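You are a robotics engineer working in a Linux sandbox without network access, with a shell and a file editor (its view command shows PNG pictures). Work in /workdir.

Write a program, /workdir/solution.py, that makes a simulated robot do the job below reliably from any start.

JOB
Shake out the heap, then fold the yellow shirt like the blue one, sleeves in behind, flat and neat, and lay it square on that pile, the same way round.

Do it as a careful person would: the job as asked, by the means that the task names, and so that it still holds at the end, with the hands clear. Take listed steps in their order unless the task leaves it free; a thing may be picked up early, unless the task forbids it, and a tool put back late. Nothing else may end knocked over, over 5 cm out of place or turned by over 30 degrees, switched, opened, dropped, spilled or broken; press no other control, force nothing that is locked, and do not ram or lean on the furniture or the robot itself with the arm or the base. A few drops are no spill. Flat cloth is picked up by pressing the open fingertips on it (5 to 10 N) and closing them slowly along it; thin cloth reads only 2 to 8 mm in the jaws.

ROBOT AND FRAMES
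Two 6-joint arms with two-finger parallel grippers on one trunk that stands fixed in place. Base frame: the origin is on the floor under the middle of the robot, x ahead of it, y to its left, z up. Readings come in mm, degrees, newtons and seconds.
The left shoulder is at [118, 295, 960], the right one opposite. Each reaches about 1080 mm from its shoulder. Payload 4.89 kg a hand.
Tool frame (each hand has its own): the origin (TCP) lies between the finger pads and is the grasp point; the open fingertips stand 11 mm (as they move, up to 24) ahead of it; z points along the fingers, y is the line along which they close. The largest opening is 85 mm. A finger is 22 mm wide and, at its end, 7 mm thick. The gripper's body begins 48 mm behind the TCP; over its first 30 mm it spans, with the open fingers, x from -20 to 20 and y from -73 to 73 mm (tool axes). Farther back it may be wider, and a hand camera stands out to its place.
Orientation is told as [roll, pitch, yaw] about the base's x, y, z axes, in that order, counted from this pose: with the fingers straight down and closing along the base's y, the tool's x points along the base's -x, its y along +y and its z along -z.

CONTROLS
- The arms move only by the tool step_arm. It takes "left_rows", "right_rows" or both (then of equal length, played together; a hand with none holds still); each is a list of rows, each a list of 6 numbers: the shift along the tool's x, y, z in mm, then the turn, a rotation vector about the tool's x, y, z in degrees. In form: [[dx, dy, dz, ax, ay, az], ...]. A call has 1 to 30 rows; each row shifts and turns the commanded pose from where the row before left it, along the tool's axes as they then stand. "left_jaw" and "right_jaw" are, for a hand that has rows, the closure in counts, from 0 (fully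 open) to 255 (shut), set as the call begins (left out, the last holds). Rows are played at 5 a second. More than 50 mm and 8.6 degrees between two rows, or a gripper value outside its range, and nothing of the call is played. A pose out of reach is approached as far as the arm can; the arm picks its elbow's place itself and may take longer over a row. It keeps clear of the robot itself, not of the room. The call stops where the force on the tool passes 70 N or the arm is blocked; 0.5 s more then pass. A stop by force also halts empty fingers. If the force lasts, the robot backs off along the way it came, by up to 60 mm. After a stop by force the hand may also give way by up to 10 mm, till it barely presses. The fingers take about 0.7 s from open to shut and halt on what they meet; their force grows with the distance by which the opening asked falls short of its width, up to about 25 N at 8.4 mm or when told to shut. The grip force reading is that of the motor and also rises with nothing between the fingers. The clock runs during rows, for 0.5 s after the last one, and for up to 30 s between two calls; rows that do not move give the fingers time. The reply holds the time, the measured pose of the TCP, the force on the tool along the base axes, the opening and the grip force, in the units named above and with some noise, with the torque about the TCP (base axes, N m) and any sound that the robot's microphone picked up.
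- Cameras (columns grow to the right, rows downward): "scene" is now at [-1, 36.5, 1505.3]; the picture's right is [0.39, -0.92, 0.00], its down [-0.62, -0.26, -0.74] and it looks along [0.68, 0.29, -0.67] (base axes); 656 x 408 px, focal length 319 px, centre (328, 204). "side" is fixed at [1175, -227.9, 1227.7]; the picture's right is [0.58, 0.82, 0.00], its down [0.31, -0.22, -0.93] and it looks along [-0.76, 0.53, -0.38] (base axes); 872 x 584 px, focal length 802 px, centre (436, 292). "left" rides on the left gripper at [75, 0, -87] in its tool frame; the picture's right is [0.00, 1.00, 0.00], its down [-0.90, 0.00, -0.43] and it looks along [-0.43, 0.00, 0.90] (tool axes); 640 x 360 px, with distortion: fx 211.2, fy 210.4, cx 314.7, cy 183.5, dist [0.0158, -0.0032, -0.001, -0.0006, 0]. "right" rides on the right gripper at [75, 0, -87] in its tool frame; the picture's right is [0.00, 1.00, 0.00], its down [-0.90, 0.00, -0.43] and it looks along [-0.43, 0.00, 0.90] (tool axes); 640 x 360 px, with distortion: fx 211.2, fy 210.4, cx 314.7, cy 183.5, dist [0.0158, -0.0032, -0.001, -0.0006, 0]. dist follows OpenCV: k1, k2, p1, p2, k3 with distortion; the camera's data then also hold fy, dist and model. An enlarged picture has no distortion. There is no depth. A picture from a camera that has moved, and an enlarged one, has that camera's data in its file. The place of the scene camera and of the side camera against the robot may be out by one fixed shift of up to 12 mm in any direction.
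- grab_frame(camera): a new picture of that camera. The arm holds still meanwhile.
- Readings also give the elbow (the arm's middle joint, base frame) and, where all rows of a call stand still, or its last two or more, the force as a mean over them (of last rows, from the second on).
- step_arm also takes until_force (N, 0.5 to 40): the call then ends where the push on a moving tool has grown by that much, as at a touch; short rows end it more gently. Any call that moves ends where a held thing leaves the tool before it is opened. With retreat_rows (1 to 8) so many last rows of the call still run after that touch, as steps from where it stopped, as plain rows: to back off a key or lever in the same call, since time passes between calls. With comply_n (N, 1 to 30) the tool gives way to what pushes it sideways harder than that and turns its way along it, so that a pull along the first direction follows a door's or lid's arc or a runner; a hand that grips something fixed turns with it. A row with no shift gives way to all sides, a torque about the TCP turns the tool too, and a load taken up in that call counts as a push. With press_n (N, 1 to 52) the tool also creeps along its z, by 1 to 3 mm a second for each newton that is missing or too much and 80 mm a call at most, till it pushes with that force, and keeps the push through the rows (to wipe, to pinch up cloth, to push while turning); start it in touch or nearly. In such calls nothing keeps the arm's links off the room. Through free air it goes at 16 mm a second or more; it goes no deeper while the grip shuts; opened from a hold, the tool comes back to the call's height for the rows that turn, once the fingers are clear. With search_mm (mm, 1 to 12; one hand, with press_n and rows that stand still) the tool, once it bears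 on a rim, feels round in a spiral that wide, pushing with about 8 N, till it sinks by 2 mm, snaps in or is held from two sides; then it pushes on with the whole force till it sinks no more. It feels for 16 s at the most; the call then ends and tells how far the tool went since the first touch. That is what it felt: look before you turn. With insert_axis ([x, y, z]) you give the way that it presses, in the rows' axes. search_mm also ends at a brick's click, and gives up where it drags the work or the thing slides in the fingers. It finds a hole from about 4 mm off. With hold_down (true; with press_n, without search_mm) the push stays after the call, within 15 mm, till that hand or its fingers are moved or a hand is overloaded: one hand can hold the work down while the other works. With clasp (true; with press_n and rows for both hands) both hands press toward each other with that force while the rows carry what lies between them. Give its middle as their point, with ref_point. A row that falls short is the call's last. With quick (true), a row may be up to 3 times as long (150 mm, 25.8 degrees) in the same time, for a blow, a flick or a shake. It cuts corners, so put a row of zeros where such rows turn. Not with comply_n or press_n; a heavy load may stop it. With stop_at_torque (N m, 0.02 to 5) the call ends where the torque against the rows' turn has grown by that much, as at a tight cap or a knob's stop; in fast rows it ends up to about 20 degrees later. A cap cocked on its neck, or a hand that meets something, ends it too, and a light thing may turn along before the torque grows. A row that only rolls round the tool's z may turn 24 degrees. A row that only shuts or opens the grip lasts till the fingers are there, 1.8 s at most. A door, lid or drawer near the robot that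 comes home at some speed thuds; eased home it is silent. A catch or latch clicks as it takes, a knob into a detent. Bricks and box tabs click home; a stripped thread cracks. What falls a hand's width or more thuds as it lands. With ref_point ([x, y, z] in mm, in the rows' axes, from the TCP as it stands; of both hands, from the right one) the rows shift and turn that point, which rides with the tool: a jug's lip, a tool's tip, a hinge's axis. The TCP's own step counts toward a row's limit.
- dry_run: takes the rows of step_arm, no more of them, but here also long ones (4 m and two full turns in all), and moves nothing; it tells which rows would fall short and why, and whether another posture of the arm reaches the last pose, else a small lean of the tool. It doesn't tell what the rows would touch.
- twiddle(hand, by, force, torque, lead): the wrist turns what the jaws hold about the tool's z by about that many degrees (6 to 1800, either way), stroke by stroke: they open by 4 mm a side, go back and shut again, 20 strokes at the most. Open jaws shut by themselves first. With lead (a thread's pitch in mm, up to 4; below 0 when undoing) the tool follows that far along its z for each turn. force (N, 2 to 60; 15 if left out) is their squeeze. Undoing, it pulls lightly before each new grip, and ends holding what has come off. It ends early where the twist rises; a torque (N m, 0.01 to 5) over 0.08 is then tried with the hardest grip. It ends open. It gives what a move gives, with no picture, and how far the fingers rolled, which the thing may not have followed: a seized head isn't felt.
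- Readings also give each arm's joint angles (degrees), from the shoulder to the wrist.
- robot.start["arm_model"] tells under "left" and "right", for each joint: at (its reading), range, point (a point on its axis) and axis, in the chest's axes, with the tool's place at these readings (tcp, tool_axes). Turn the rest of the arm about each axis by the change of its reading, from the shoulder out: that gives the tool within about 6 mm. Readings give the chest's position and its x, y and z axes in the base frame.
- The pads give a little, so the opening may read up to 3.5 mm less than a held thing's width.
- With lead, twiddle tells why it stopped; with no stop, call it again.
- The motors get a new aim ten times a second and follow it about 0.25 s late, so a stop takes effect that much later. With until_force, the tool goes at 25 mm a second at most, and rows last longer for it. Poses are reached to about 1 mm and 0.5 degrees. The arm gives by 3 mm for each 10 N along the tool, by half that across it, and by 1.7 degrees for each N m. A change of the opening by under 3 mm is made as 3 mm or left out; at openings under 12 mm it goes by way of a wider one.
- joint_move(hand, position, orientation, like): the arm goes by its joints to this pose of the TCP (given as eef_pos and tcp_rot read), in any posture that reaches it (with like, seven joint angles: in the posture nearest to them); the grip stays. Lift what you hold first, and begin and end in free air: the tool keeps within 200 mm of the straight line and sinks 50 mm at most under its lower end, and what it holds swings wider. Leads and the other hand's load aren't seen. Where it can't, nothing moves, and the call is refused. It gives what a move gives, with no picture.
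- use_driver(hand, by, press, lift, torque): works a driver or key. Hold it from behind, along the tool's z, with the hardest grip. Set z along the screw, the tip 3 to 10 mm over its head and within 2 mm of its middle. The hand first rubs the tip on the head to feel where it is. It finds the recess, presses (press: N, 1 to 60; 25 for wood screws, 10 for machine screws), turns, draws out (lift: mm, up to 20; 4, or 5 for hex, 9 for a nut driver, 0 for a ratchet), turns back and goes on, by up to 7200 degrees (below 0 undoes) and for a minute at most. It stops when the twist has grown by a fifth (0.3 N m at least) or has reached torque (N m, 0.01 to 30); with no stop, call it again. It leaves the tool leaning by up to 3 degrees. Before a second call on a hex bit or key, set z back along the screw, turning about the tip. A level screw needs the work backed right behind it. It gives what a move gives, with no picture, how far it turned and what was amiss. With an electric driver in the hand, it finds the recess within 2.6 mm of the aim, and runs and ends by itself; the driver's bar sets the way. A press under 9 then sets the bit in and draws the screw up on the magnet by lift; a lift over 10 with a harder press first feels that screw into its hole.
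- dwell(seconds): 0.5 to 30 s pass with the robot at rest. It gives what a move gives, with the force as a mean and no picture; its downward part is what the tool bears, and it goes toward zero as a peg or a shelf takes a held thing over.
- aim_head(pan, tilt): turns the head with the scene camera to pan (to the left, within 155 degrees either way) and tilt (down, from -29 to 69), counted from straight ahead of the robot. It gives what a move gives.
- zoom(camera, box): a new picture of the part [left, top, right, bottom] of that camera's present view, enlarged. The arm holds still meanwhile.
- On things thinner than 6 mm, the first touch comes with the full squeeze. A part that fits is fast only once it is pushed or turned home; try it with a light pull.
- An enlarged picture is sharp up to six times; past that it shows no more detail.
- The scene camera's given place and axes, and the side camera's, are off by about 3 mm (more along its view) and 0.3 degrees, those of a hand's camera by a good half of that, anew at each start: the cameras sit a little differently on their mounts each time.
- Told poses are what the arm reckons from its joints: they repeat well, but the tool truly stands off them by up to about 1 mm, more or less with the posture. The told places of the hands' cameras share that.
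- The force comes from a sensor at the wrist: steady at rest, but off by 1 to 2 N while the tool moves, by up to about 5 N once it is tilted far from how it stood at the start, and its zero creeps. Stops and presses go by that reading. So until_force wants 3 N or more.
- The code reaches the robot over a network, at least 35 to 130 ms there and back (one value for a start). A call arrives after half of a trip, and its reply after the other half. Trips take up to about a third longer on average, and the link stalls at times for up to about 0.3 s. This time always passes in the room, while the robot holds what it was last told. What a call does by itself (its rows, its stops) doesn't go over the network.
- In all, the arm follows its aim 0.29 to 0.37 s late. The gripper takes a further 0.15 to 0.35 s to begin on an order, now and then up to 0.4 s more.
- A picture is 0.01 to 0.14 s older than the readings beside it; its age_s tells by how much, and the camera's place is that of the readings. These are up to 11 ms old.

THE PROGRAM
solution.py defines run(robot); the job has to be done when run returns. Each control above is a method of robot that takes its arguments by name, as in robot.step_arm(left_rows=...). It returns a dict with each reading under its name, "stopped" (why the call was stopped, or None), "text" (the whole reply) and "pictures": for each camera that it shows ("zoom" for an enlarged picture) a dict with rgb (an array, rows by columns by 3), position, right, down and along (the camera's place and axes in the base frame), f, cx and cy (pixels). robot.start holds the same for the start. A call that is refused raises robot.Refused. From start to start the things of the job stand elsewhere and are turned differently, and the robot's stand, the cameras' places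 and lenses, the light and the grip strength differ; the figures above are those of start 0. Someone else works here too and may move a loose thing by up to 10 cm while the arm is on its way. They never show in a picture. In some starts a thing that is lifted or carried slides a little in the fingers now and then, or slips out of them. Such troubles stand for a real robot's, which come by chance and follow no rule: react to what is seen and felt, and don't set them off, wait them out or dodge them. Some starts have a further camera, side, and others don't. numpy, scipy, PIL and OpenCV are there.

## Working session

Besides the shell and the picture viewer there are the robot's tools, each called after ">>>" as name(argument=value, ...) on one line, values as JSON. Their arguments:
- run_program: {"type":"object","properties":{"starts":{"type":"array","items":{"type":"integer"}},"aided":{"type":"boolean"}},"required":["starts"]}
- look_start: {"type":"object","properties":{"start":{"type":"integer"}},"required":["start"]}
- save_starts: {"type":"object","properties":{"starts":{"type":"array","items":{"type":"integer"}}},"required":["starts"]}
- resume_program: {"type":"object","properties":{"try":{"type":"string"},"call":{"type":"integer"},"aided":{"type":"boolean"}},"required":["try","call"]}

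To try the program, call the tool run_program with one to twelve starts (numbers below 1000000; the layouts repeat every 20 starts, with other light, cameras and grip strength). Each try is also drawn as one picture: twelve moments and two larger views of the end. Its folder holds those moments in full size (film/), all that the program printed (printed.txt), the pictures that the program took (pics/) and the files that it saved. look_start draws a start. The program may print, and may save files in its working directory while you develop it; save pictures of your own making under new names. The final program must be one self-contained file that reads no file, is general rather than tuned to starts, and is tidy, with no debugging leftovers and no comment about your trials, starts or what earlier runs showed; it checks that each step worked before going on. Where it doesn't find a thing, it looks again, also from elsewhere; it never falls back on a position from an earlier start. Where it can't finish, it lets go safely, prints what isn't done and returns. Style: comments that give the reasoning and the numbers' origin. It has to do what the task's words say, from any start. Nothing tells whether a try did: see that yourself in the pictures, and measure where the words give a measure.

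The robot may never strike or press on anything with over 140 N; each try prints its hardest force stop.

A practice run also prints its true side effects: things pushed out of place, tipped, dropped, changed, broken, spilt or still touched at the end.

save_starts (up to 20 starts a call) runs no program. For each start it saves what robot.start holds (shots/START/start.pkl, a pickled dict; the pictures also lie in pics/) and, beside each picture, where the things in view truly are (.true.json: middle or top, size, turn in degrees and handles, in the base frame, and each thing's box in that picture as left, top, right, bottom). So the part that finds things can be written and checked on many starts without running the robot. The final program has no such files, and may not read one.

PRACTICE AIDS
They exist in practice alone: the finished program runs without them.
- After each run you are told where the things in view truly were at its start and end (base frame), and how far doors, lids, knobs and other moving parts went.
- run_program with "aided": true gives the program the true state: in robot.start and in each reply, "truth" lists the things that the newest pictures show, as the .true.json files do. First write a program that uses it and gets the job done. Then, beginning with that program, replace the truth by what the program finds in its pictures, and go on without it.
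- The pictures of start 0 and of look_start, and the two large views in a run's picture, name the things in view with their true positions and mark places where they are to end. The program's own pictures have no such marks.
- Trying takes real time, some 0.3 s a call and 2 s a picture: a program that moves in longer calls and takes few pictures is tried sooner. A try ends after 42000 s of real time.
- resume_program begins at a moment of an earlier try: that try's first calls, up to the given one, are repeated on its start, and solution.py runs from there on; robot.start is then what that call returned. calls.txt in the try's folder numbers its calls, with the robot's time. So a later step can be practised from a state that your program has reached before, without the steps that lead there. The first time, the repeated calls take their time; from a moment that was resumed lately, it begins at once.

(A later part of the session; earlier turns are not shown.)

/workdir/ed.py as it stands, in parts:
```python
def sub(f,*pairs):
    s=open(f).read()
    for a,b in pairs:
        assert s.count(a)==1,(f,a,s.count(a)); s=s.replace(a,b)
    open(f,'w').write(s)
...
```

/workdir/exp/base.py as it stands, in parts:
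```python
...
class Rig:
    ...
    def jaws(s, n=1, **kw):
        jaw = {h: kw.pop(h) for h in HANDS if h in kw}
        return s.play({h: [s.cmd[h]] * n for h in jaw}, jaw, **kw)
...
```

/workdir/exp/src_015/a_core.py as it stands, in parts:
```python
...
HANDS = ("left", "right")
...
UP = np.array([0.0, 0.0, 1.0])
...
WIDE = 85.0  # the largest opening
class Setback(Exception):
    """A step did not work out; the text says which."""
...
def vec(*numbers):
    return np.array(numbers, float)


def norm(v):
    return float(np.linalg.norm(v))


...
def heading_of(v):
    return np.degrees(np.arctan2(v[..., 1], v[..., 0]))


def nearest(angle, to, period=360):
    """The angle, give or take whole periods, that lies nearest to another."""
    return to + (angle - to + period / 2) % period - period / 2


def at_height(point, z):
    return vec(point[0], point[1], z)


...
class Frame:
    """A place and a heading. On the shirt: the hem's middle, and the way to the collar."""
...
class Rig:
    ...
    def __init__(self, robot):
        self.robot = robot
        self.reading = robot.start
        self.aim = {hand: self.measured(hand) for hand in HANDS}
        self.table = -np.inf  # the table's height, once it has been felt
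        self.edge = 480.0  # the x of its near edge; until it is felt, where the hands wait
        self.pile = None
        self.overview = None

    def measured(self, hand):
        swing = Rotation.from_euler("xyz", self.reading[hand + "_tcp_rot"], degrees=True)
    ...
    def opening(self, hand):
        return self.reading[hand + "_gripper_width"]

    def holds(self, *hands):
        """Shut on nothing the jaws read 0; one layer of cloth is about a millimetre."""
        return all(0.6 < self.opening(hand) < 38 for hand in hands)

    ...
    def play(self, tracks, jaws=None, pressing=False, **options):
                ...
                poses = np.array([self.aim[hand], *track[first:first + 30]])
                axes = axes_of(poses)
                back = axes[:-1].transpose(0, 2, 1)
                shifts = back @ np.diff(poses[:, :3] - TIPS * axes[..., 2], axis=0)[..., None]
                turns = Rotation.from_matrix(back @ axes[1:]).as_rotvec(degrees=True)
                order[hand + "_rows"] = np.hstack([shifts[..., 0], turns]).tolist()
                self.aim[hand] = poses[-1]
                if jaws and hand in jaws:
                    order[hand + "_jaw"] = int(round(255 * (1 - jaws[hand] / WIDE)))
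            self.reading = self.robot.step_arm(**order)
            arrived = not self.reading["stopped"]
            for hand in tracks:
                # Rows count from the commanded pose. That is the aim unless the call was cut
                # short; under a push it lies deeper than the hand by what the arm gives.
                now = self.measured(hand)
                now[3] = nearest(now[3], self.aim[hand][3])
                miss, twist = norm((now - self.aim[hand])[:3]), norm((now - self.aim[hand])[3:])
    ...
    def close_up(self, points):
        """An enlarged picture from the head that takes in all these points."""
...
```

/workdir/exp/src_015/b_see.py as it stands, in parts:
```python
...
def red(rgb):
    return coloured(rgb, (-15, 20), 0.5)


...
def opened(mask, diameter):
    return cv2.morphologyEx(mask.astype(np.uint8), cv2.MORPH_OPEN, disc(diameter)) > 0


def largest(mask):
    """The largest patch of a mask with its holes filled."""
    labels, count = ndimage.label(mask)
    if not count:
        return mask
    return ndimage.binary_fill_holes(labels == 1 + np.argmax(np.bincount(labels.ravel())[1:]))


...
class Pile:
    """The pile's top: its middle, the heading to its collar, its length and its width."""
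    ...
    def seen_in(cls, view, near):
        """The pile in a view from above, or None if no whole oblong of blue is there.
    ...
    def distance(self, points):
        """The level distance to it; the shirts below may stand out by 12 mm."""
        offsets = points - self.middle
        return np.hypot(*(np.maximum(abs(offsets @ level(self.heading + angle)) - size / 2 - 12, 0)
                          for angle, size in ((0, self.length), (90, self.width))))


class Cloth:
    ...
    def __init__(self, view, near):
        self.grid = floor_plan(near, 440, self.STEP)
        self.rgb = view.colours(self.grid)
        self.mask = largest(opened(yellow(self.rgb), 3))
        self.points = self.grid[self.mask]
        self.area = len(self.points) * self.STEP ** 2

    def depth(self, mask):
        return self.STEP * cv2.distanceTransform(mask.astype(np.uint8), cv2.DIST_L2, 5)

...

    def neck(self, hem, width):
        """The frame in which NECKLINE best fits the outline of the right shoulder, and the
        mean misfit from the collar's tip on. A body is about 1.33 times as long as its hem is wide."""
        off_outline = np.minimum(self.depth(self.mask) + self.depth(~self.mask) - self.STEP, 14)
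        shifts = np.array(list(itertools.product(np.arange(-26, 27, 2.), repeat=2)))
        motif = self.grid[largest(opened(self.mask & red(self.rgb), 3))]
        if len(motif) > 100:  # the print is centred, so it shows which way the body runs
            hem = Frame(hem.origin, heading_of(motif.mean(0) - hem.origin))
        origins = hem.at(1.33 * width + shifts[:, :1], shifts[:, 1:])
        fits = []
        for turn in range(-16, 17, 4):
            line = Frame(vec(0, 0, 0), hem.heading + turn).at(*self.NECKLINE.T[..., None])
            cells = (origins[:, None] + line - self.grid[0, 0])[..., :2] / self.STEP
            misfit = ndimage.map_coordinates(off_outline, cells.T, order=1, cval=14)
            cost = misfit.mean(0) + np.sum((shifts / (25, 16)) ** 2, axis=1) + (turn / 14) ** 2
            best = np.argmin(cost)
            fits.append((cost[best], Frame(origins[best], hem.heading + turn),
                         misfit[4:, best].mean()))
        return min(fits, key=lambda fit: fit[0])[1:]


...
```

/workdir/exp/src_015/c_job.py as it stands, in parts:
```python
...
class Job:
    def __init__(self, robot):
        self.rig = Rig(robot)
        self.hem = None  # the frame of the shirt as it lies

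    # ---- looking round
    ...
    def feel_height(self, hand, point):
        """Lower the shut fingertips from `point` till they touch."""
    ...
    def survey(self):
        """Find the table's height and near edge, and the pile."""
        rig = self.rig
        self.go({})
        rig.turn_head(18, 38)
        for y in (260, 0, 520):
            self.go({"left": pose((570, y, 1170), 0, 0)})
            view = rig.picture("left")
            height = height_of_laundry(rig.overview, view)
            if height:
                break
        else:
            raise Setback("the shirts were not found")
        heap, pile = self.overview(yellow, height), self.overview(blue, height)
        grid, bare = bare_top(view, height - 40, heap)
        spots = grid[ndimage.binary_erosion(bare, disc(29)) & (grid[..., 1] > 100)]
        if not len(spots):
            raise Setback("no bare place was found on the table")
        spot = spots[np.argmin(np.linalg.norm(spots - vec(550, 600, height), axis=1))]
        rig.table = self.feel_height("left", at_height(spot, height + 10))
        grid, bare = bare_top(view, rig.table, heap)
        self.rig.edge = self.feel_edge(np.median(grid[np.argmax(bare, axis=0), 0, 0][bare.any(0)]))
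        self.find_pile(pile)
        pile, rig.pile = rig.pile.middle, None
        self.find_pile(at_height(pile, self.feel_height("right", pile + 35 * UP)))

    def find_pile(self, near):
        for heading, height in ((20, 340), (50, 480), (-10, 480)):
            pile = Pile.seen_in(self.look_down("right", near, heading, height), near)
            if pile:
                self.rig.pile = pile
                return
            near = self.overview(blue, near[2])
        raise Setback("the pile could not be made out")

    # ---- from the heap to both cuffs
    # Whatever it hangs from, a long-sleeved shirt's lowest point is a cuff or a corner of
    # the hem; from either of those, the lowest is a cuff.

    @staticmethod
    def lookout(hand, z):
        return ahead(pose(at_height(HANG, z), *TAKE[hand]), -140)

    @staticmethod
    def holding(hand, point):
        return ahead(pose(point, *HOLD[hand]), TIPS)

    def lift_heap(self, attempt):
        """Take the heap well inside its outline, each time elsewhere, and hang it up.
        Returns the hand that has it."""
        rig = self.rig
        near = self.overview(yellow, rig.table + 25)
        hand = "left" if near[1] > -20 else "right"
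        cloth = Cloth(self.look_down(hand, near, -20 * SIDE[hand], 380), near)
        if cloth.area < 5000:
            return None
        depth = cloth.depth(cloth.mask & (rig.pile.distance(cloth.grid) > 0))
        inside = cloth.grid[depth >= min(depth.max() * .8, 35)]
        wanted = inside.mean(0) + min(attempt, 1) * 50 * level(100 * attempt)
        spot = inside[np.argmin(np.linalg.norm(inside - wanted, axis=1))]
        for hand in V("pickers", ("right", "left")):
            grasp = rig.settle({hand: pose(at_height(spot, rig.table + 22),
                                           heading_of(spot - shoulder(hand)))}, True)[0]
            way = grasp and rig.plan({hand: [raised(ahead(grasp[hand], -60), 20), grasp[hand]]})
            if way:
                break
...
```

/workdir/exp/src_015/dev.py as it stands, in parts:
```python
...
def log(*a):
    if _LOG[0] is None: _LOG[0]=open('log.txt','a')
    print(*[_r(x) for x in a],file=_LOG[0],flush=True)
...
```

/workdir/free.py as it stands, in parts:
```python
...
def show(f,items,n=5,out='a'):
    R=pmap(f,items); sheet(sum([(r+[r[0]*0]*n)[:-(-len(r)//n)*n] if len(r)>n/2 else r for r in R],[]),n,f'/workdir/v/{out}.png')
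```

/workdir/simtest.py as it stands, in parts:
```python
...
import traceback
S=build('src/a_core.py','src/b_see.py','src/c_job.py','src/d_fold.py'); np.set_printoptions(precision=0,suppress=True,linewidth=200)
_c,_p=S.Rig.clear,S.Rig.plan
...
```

View /workdir/v/a.png

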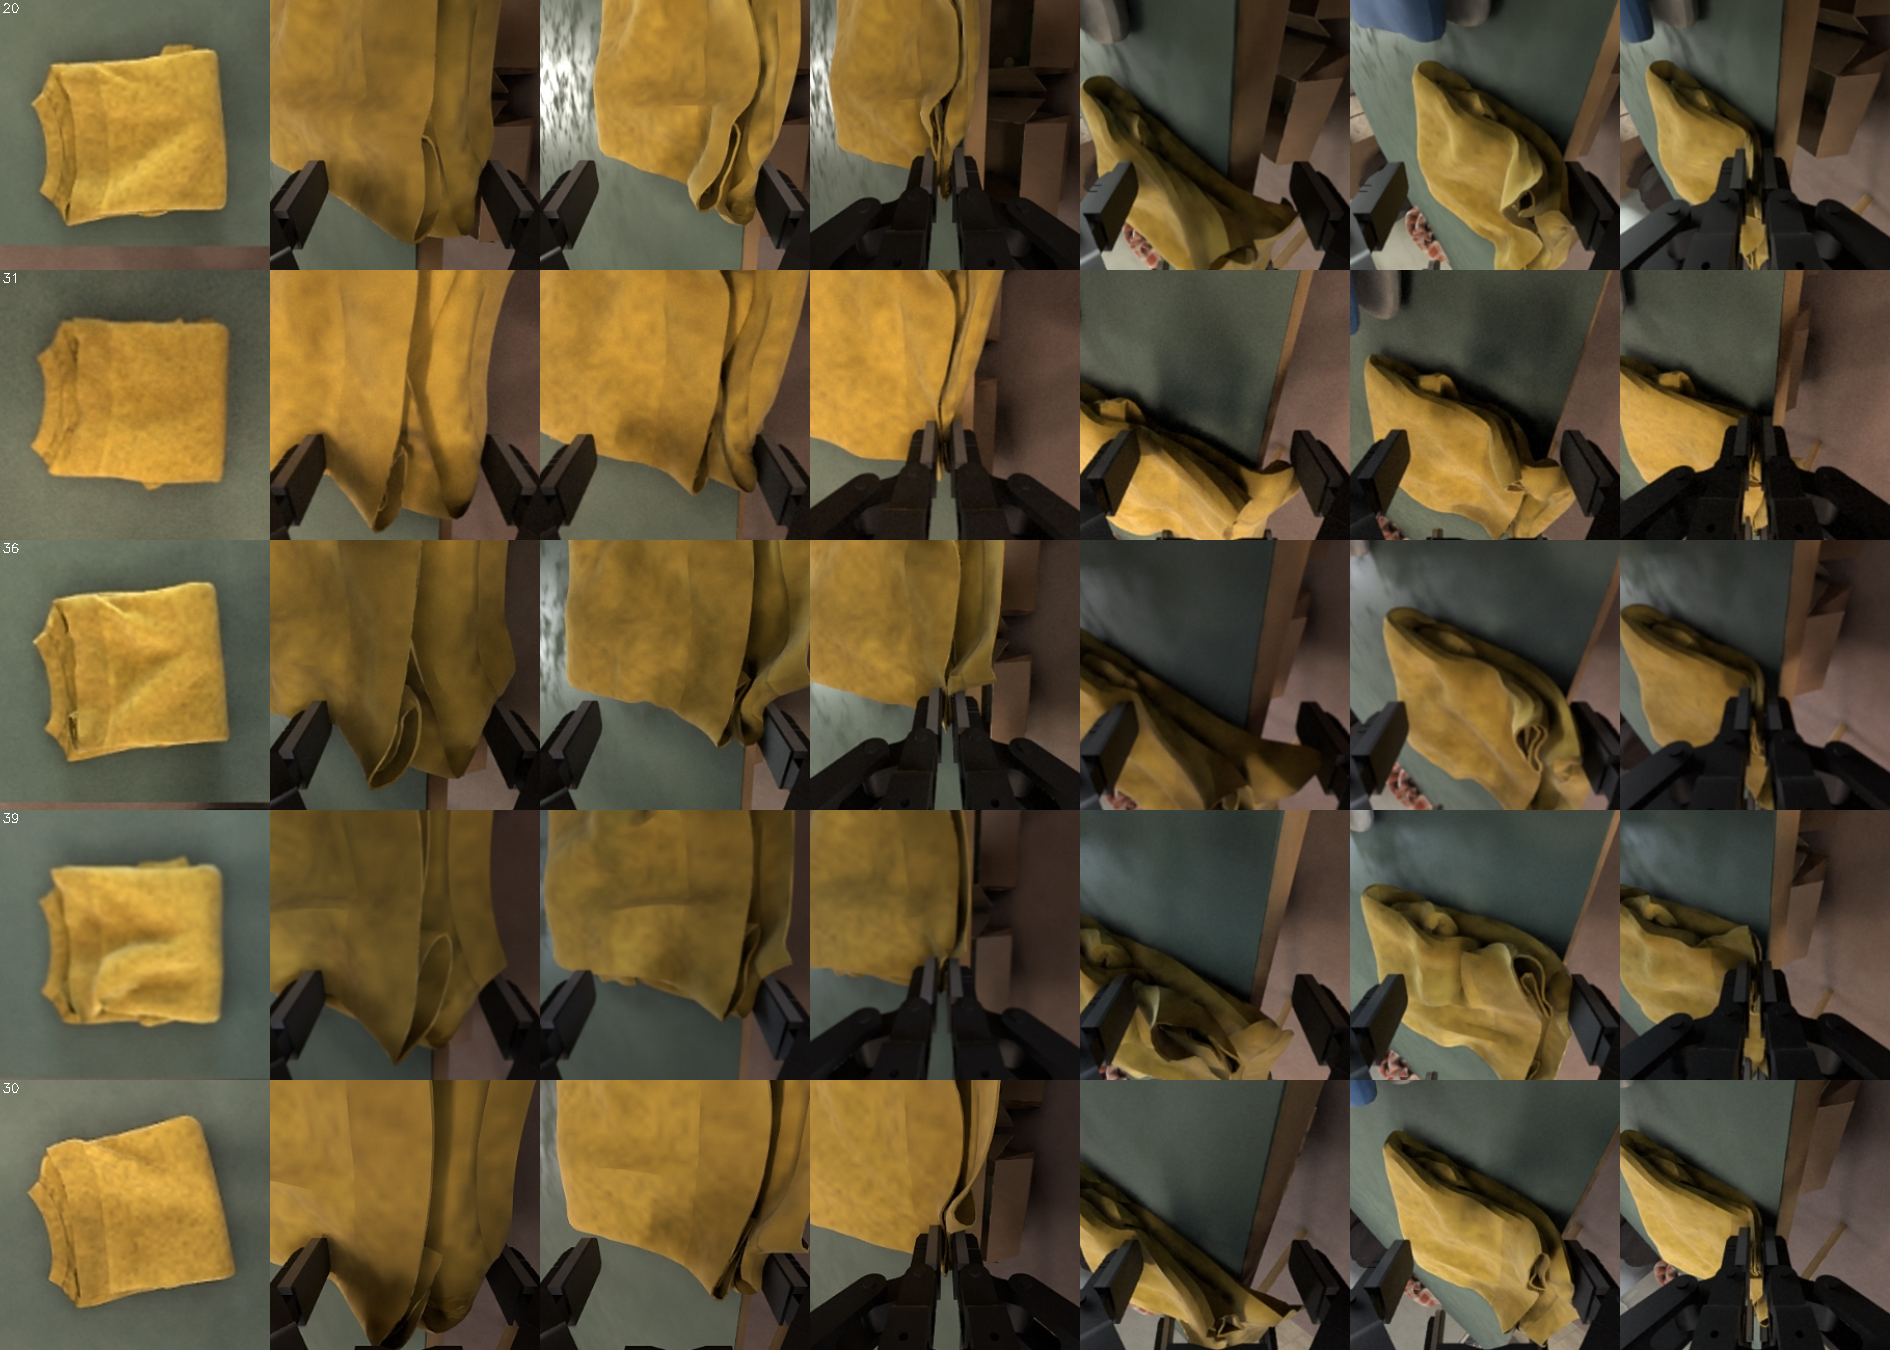

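```bash
cd /workdir; export OMP_NUM_THREADS=1 OPENBLAS_NUM_THREADS=1; python3 - <<'E'
from ed import *
sub('src/a_core.py',
("""        self.pile = None
        self.overview = None
""","""        self.pile = None
        self.overview = None
        self.jaws = dict.fromkeys(HANDS, WIDE)  # the openings last asked for
"""),
("""        return all(0.6 < self.opening(hand) < 38 for hand in hands)""",
"""        return all(self.jaws[hand] == 0 and 0.6 < self.opening(hand) < 38 for hand in hands)"""),
("""                    order[hand + "_jaw"] = int(""","""                    self.jaws[hand] = jaws[hand]
                    order[hand + "_jaw"] = int("""))
sub('src/b_see.py',("""        self.area = len(self.points) * self.STEP ** 2
""","""        self.area = len(self.points) * self.STEP ** 2
        if self.area < 5000:
            raise Setback("the shirt was not in sight")
"""),
("""    def neck(self, hem, width):""","""    def motif(self):
        \"\"\"The middle of the red in the print on the chest; None if that does not show.\"\"\"
        points = self.grid[largest(opened(self.mask & red(self.rgb), 3))]
        return points.mean(0) if len(points) > 100 else None

    def neck(self, hem, width):"""),
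("""        motif = self.grid[largest(opened(self.mask & red(self.rgb), 3))]
        if len(motif) > 100:  # the print is centred, so it shows which way the body runs
            hem = Frame(hem.origin, heading_of(motif.mean(0) - hem.origin))
""","""        motif = self.motif()
        if motif is not None:  # the print is centred, so it shows which way the body runs
            hem = Frame(hem.origin, heading_of(motif - hem.origin))
"""))
sub('src/c_job.py',
("""        self.hem = None  # the frame of the shirt as it lies
""","""        self.from_head = None  # the pile as the head saw it
        self.hem = None  # the frame of the shirt as it lies
        self.width = self.length = None  # of its body
        self.half = None  # from its middle to the lines of the side folds
"""),
("""        self.find_pile(at_height(pile, self.feel_height("right", pile + 35 * UP)))
""","""        top = self.feel_height("right", pile + 35 * UP)
        if top < rig.table + 12:
            raise Setback("the pile was not felt where it was seen")
        self.find_pile(at_height(pile, top))
"""),
("""                self.rig.pile = pile
                return
""","""                self.rig.pile = pile
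                self.from_head = self.glance_at_pile() or pile
                return
"""),
("""        raise Setback("the pile could not be made out")
""","""        raise Setback("the pile could not be made out")

    def glance_at_pile(self):
        middle = self.rig.pile.middle
        view = self.rig.close_up([middle + vec(x, y, 0) for x in (-240, 240) for y in (-240, 240)])
        return Pile.seen_in(view, middle)

    def follow_pile(self):
        \"\"\"Somebody may move the pile. The head's place is known to 12 mm only, so the head
        just tells the change. A pile that seems to have shrunk is partly hidden.\"\"\"
        pile, before, now = self.rig.pile, self.from_head, self.glance_at_pile()
        log("glance", now and [now.middle - before.middle, now.heading - before.heading, now.length + now.width - before.length - before.width])
        if now and abs(now.length + now.width - before.length - before.width) < 14:
            shift, turn = now.middle - before.middle, nearest(now.heading - before.heading, 0, 90)
            if norm(shift) > 9 or abs(turn) > 5:
                self.rig.pile = Pile(pile.middle + shift, pile.heading + turn, pile.length, pile.width)
                self.from_head = now
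"""),
("""        if cloth.area < 5000:
            return None
        depth = cloth.depth(cloth.mask & (rig.pile.distance(cloth.grid) > 0))
""","""        depth, ground = cloth.depth(cloth.mask & (rig.pile.distance(cloth.grid) > 0)), rig.table
        if depth.max() < 35:  # nearly all of it lies on the pile
            depth, ground = cloth.depth(cloth.mask & (rig.pile.distance(cloth.grid) == 0)), rig.pile.middle[2]
"""))
E
grep -n "slide" runs/015_start2[028]/log.txt | grep press_n | cut -c1-330; grep -n "lift_heap" runs/015_start20/log.txt | cut -c1-250; timeout 250 python3 reach.py up=-1 2>&1 | grep -v " ok " | cut -c1-400 | head -8
```

```text
runs/015_start20/log.txt:137:#97 fold_and_stack>finish>lay_on_pile>bring_to_edge>slide step 17 {'press_n': 4} t=182.9 real=5166 | l [578, 188, 771] [0, 12, 90] F[1.2, -0.2, 0.6] w56.0 | r [582, 77, 758] [-1, -12, 90] F[3.0, 3.4, 12.9] w57.2 
runs/015_start20/log.txt:148:#104 fold_and_stack>finish>lay_on_pile>bring_to_edge>slide step 4 {'press_n': 4} t=192.2 real=5456 | l [575, 187, 765] [0, 12, 90] F[2.4, 0.0, 5.9] w56.3 | r [574, 73, 762] [0, -12, 90] F[1.9, 1.1, 3.2] w55.3 
runs/015_start22/log.txt:139:#98 fold_and_stack>finish>lay_on_pile>bring_to_edge>slide step 18 {'press_n': 7} t=177.1 real=5347 | l [522, 177, 766] [0, 12, 90] F[0.5, -0.8, 2.0] w56.2 | r [526, 65, 756] [0, -12, 90] F[1.9, 2.9, 12.6] w60.1 
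runs/015_start28/log.txt:137:#97 fold_and_stack>finish>lay_on_pile>bring_to_edge>slide step 17 {'press_n': 7} t=178.8 real=5939 | l [475, 129, 773] [0, 12, 90] F[0.6, -0.9, 1.4] w56.4 | r [479, 16, 752] [0, -12, 90] F[0.3, 3.5, 15.2] w61.2 
runs/015_start28/log.txt:148:#104 fold_and_stack>finish>lay_on_pile>bring_to_edge>slide step 4 {'press_n': 7} t=188.1 real=6263 | l [470, 122, 764] [0, 12, 90] F[2.7, 0.9, 7.7] w57.3 | r [470, 9, 762] [0, -12, 90] F[0.8, 1.7, 6.2] w56.7 
30:#22 take_cuffs>lift_heap>overview>go step 3 {'quick': True} t=35.5 real=101 | l [538, 721, 1104] [0, 0, 0] F[0.2, -0.3, 0.6] w0.0 | r [541, -229, 1105] [0, 0, 30] F[-0.1, 0.0, 0.0] w84.8 
31:#23 take_cuffs>lift_heap>overview grab  {'camera': 'scene'} t=None real=102 
33:#24 take_cuffs>lift_heap>look_down>go step 4 {'quick': True, 'left_jaw': 0} t=38.1 real=108 | l [813, 324, 1037] [0, 9, -20] F[0.8, 0.2, 0.7] w84.8 | r [540, -230, 1106] [0, 0, 30] F[0.0, 0.4, -0.2] w84.8 
34:#25 take_cuffs>lift_heap>look_down grab  {'camera': 'left'} t=None real=110 
36:#26 take_cuffs>lift_heap>go step 6 {'quick': True, 'right_jaw': 129} t=41.3 real=117 | l [539, 720, 1104] [0, 0, 0] F[0.7, -0.7, 0.3] w84.8 | r [728, 298, 841] [0, -36, 47] F[1.9, 1.7, -2.4] w42.5 
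37:#27 take_cuffs>lift_heap step 4 {} t=42.8 real=157 | r [753, 324, 773] [0, -36, 47] F[1.9, 1.9, -1.6] w42.5 
38:#28 take_cuffs>lift_heap>grip step 5 {'right_jaw': 255} t=45.6 real=346 | r [752, 324, 772] [0, -36, 47] F[1.7, 2.0, -1.3] w7.9 
39:#29 take_cuffs>lift_heap step 13 {'quick': True, 'left_jaw': 0} t=49.1 real=522 | l [555, 138, 1250] [1, -72, -23] F[-0.8, -0.4, -1.2] w84.8 | r [703, 82, 1591] [2, -85, 38] F[1.1, 3.1, -5.7] w7.6 
3 Setback('the arms found no clear way') ['lay_face_up:1083', 'lay_crosswise:1068', 'carry:904', 'move:305'] WHY stop 1 [[563, 441, 1160, 340, 0, 15], [766, 367, 1160, 160, 0, -15]] [0, inf]
```

```bash
cd /workdir; for s in 20 21 22 25 28 30 31 32 34 36 37 39; do grep -B1 -m1 "slide step.*press_n" runs/015_start$s/log.txt | sed -E 's/.*real=[0-9]+//' | tr '\n' ' ' | sed -E 's/\[-?[0-9]+, -?[0-9]+, ([0-9]+)\] \[/z\1 [/g; s/w[0-9.]+//g'; echo; done; grep -E "clamp step|lay_on_pile>(carry|let_go)" runs/015_start30/log.txt | sed -E 's/fold_and_stack>finish>//' | cut -c1-230;  grep -hE "lay_on_pile>let_go>grip" runs/015_start*/log.txt | sed -E 's/.*real=[0-9]+//'
```

```text
 | l z764 [0, 12, 6] F[0.5, 0.0, 8.2]  | r z763 [0, -18, 5] F[1.1, 0.1, 2.0]    | l z771 [0, 12, 90] F[1.2, -0.2, 0.6]  | r z758 [-1, -12, 90] F[3.0, 3.4, 12.9]   
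 | l z763 [-1, 12, 9] F[-0.7, -0.4, 8.7]  | r z762 [0, -18, 9] F[0.2, -0.3, 5.2]    | l z773 [0, 12, 90] F[0.9, 1.0, 0.2]  | r z758 [0, -12, 90] F[0.4, 2.4, 13.4]   
 | l z764 [-1, 12, -1] F[-0.8, 0.5, 7.8]  | r z762 [0, -18, -1] F[0.2, -0.7, 4.3]    | l z766 [0, 12, 90] F[0.5, -0.8, 2.0]  | r z756 [0, -12, 90] F[1.9, 2.9, 12.6]   
 | l z764 [0, 12, 8] F[-1.3, -0.2, 8.6]  | r z762 [0, -18, 8] F[-1.2, -0.2, 5.2]    | l z773 [0, 12, 90] F[0.5, 0.3, 0.0]  | r z754 [0, -12, 90] F[0.4, 2.2, 14.5]   
 | l z764 [-1, 12, 4] F[0.4, 0.7, 6.7]  | r z762 [0, -18, 5] F[-0.6, 0.6, 5.6]    | l z773 [0, 12, 90] F[0.6, -0.9, 1.4]  | r z752 [0, -12, 90] F[0.3, 3.5, 15.2]   
 | l z764 [0, 12, 13] F[-0.4, 0.3, 7.3]  | r z763 [0, -18, 13] F[0.1, -0.5, 2.4]    | l z772 [0, 12, 90] F[0.7, 1.6, 0.5]  | r z757 [0, -12, 90] F[-0.8, 0.1, 16.3]   
 | l z764 [0, 12, -4] F[-1.9, 0.2, 8.4]  | r z763 [0, -18, -4] F[-0.1, 0.9, 5.5]    | l z769 [0, 12, 90] F[-0.3, -0.8, 1.7]  | r z756 [0, -12, 90] F[1.0, 4.9, 15.9]   
 | l z764 [0, 12, -2] F[-0.3, -0.6, 7.0]  | r z761 [0, -18, -2] F[0.1, 1.0, 2.0]    | l z766 [0, 12, 90] F[-0.3, -0.5, 0.5]  | r z754 [-1, -12, 90] F[1.4, 3.3, 13.6]   
 | l z763 [0, 12, 8] F[-0.2, 0.5, 2.9]  | r z762 [0, -18, 8] F[0.7, -0.2, 1.1]    | l z769 [0, 12, 90] F[1.2, 0.3, 1.1]  | r z749 [0, -12, 90] F[0.6, 1.9, 10.5]   
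 | l z764 [-1, 12, 9] F[0.2, -0.5, 9.6]  | r z764 [0, -18, 10] F[-1.5, -1.1, 3.4]    | l z770 [0, 12, 90] F[0.4, 0.6, 0.8]  | r z758 [0, -12, 90] F[1.6, 3.2, 13.5]   
 | l z765 [0, 12, 1] F[-0.9, 0.1, 9.1]  | r z763 [0, -18, 1] F[-0.7, -0.7, 9.9]    | l z774 [0, 12, 90] F[0.1, 0.4, 0.4]  | r z760 [0, -12, 90] F[2.2, 3.6, 14.9]   
 | l z764 [-1, 12, -1] F[-0.8, -0.6, 9.6]  | r z763 [0, -18, -1] F[-1.2, -1.1, 2.1]    | l z774 [0, 12, 90] F[-0.2, 0.7, 1.6]  | r z755 [0, -12, 90] F[-0.1, 1.8, 12.8]   
#112 lay_on_pile>clamp step 4 {} t=199.4 real=6077 | l [448, 223, 791] [-40, 4, 87] F[0.9, 2.2, -0.4] w85.3 | r [448, 92, 790] [-43, -19, 107] F[-0.8, -1.5, -2.3] w84.7 
#113 lay_on_pile>clamp step 6 {} t=201.3 real=6122 | l [484, 223, 728] [-39, 4, 87] F[1.0, 1.1, -0.2] w85.3 | r [485, 91, 726] [-43, -19, 107] F[-1.3, -1.2, -1.9] w84.7 
#116 lay_on_pile>clamp step 4 {} t=203.0 real=6215 | l [490, 222, 774] [-39, 4, 87] F[1.4, 1.6, -0.3] w85.3 | r [491, 91, 772] [-43, -19, 107] F[-1.1, -1.3, -2.3] w84.7 
#119 lay_on_pile>clamp step 3 {'left_jaw': 87, 'right_jaw': 87} t=205.0 real=6320 | l [475, 223, 772] [-40, 4, 87] F[1.5, 2.0, -0.6] w56.4 | r [475, 88, 769] [-43, -19, 107] F[-0.3, -1.0, -1.9] w56.1 
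#120 lay_on_pile>clamp step 3 {'left_jaw': 171, 'right_jaw': 171} t=206.9 real=6400 | l [464, 224, 765] [-40, 4, 87] F[1.8, 1.8, -0.1] w28.6 | r [466, 86, 763] [-43, -19, 107] F[-0.7, -1.4, -1.8] w27.9 
#121 lay_on_pile>clamp step 4 {'left_jaw': 255, 'right_jaw': 255} t=209.4 real=6567 | l [460, 223, 760] [-40, 4, 87] F[2.4, 1.4, 3.9] w6.1 | r [461, 86, 758] [-43, -19, 107] F[0.1, -1.8, 1.5] w6.5 
#124 lay_on_pile>carry step 17 {} t=213.7 real=6848 | l [556, 13, 988] [1, 15, 104] F[1.3, 2.0, -0.4] w5.4 | r [586, -121, 988] [0, -15, 103] F[-0.2, -0.1, -0.9] w6.5 
#126 lay_on_pile>carry step 12 {} t=217.0 real=7051 | l [706, 50, 813] [41, 12, 113] F[0.1, 0.5, 3.5] w6.1 | r [738, -91, 809] [45, -24, 81] F[-0.4, 0.1, 0.4] w6.5 
#128 lay_on_pile>let_go>grip step 2 {'left_jaw': 147, 'right_jaw': 147} t=218.8 real=7138 | l [707, 50, 812] [41, 12, 113] F[0.9, 0.5, 1.6] w36.0 | r [739, -92, 809] [45, -25, 81] F[0.0, -1.4, 0.3] w36.7 
#129 lay_on_pile>let_go step 4 {} t=220.2 real=7188 | l [760, 63, 872] [41, 12, 113] F[0.6, 0.3, 1.0] w36.0 | r [787, -80, 871] [29, -30, 88] F[-0.6, -0.6, -1.7] w36.4 
 | l [714, 14, 820] [31, 13, 107] F[1.6, 0.6, 2.4] w36.4 | r [735, -120, 819] [31, -13, 91] F[-2.3, -0.9, -0.2] w36.4 
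 | l [717, -23, 823] [31, 13, 90] F[0.2, 0.5, -0.2] w35.6 | r [698, -157, 823] [30, -13, 75] F[-0.8, -0.3, -0.4] w36.4 
 | l [797, 45, 820] [31, 13, 112] F[0.7, -1.2, 2.2] w35.9 | r [826, -93, 823] [16, -15, 101] F[0.4, 0.3, -1.1] w36.3 
 | l [726, -14, 821] [31, 13, 111] F[-0.9, 1.3, -1.5] w36.4 | r [757, -144, 821] [31, -13, 96] F[-1.1, -0.3, -0.6] w36.0 
 | l [621, -49, 821] [31, 13, 106] F[0.7, 0.0, 1.0] w36.3 | r [642, -186, 822] [31, -12, 91] F[-1.4, -0.8, 1.1] w35.7 
 | l [707, 50, 812] [41, 12, 113] F[0.9, 0.5, 1.6] w36.0 | r [739, -92, 809] [45, -25, 81] F[0.0, -1.4, 0.3] w36.7 
 | l [606, -116, 822] [31, 13, 84] F[-1.6, -1.2, 0.2] w35.5 | r [572, -256, 823] [31, -13, 68] F[-0.9, 1.0, 3.0] w36.4 
 | l [683, 4, 823] [31, 13, 117] F[-1.0, -1.3, -1.4] w36.0 | r [730, -134, 824] [31, -13, 102] F[-1.3, -0.9, 2.4] w36.0 
 | l [698, 39, 820] [41, 12, 125] F[1.1, 3.1, -0.9] w36.0 | r [753, -85, 824] [26, -13, 109] F[-1.7, -0.4, 0.2] w36.4 
 | l [771, 12, 820] [31, 13, 104] F[-0.4, -0.9, -0.1] w50.4 | r [788, -133, 823] [31, -13, 89] F[2.2, 1.9, -0.4] w50.4 
 | l [679, -37, 812] [31, 13, 90] F[0.7, 0.5, 1.2] w35.6 | r [662, -170, 815] [31, -13, 75] F[-0.3, 1.2, -0.9] w36.0 
 | l [739, -26, 823] [31, 13, 95] F[-0.7, 0.0, -0.3] w36.4 | r [734, -159, 822] [31, -13, 80] F[-2.2, 0.5, -1.1] w35.6 
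```

```bash
cd /workdir; for s in 20 21 22 25 28 30 31 32 34 36 37 39; do echo -n "$s: "; grep -E "clamp step.*255|lay_on_pile>carry" runs/015_start$s/log.txt | grep -oE " w[0-9.]+" | tr '\n' ' '; echo -n " | pinches: "; grep -E "pinch step.*press_n" runs/015_start$s/log.txt | sed -E 's/.*>([a-z_]+)>pinch/\1/' | awk '{printf "%s", substr($1,1,7); for(i=2;i<=NF;i++) if($i ~ /^w[0-9]/) printf " %s",substr($i,2); printf "; "}'; echo; done; grep -h -E "^(pull|neck|hang|hem)" runs/015_start{20,32,25,37}/log.txt | cut -c1-150 | awk '{printf "%s | ", $0} /^neck/{print ""}' | cut -c1-420
```

```text
20:  w7.6  w7.6  w7.2  w7.2  w7.2  w7.2  | pinches: hang_by 3.2 5.6; fold_fi 3.6 4.0; fold_se 3.6 2.3; fold_in 2.3 2.9; 
21:  w7.2  w6.8  w6.8  w6.5  w6.8  w6.5  | pinches: hang_by 2.5 2.9; hang_by 3.6 4.7; fold_fi 4.0 3.6; fold_se 3.6 2.5; tuck_in 2.2; fold_in 2.9 2.5; 
22:  w4.3  w5.5  w4.3  w5.1  w3.9  w5.1  | pinches: hang_by 3.1 2.3; fold_fi 4.3 3.9; fold_se 3.5 2.7; fold_in 3.9 4.3; 
25:  w4.0  w6.5  w3.6  w5.9  w3.6  w5.9  | pinches: hang_by 2.0 2.9; hang_by 3.2 3.2; fold_fi 3.6 4.0; fold_se 2.3 2.9; tuck_in 2.9; fold_in 2.9 2.3; 
28:  w8.1  w5.1  w7.5  w4.8  w7.5  w4.8  | pinches: hang_by 2.4 2.7; fold_fi 3.6 4.5; fold_se 2.7 3.3; fold_in 3.3 2.7; 
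30:  w6.1  w6.5  w5.4  w6.5  w6.1  w6.5  | pinches: hang_by 2.4 2.7; fold_fi 3.1 3.1; fold_se 3.1 3.1; fold_in 4.4 2.7; 
31:  w6.8  w6.0  w6.0  w5.6  w5.6  w5.6  | pinches: hang_by 4.1 6.5; hang_by 5.6 3.6; fold_fi 3.6 4.1; fold_se 3.6 2.0; fold_in 3.2 2.7; 
32:  w4.1  w5.1  w4.1  w5.1  w4.1  w4.8  | pinches: hang_by 6.1 5.1; fold_fi 2.7 2.4; fold_se 3.1 2.4; tuck_in 3.7; fold_in 2.0 3.7; 
34:  w3.1  w3.5  w3.1  w3.5  w3.1  w3.5  | pinches: hang_by 3.8 4.5; fold_fi 3.8 4.5; fold_se 3.1 3.1; fold_in 3.1 2.4; 
36:  w5.6  w6.4  w5.2  w6.4  w5.2  w6.4  | pinches: hang_by 1.6 2.4; fold_fi 3.2 4.0; fold_se 3.6 2.4; fold_in 4.8 5.6; 
37:  w6.0  w6.9  w5.6  w6.4  w5.6  w6.9  | pinches: hang_by 2.0 2.4; fold_fi 4.1 3.6; fold_se 3.2 2.8; tuck_in 2.4; fold_in 2.8 2.8; 
39:  w5.2  w5.2  w4.4  w4.8  w4.4  w4.8  | pinches: hang_by 2.4 2.8; fold_fi 4.0 3.6; fold_se 3.6 3.2; fold_in 3.6 2.8; 
hem [660.8, 478.1, 732.0] [648.8, 230.1, 732.0] 248.29 | hang 471 0 | hem [543.8, 450.8, 733.0] [542.4, 194.8, 733.0] 256.0 | neck [337.26, 27.48] -10.96 1.15 [7.1, -1.5, -4.7] 113464.0 | 
pull 12 0.75 | pull 20 1.85 | hem [650.0, 450.6, 731.7] [642.7, 206.0, 731.7] 244.78 | hang 483 0 | hem [514.7, 454.8, 732.7] [514.7, 200.8, 732.7] 254.0 | neck [337.28, 13.53] -10.3 0.71 [9.7, -0.5, -5.9] 110668.0 | 
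pull 12 0.55 | pull 20 1.85 | hem [645.3, 453.0, 731.6] [637.3, 197.7, 731.6] 255.46 | hang 408 0 | hem [510.7, 458.1, 732.6] [510.7, 198.8, 732.6] 259.33 | neck [347.35, 17.39] -7.53 5.33 [9.1, -0.5, 35.6] 114168.0 | 
hem [509.3, 456.4, 731.6] [500.7, 202.4, 731.6] 254.15 | hang 477 0 | hem [516.7, 456.8, 732.6] [509.3, 196.8, 732.6] 260.1 | neck [335.02, 25.95] -8.09 0.28 [9.7, -1.1, -4.6] 104900.0 | 
pull 12 1.45 | hem [660.0, 442.5, 731.9] [655.3, 189.8, 731.9] 252.71 | hang 420 72 | hem [510.7, 460.1, 732.9] [509.3, 202.8, 732.9] 257.34 | neck [339.9, 12.47] -5.43 0.86 [9.5, -0.6, -5.2] 108592.0 | 
pull 12 1.35 | 
```

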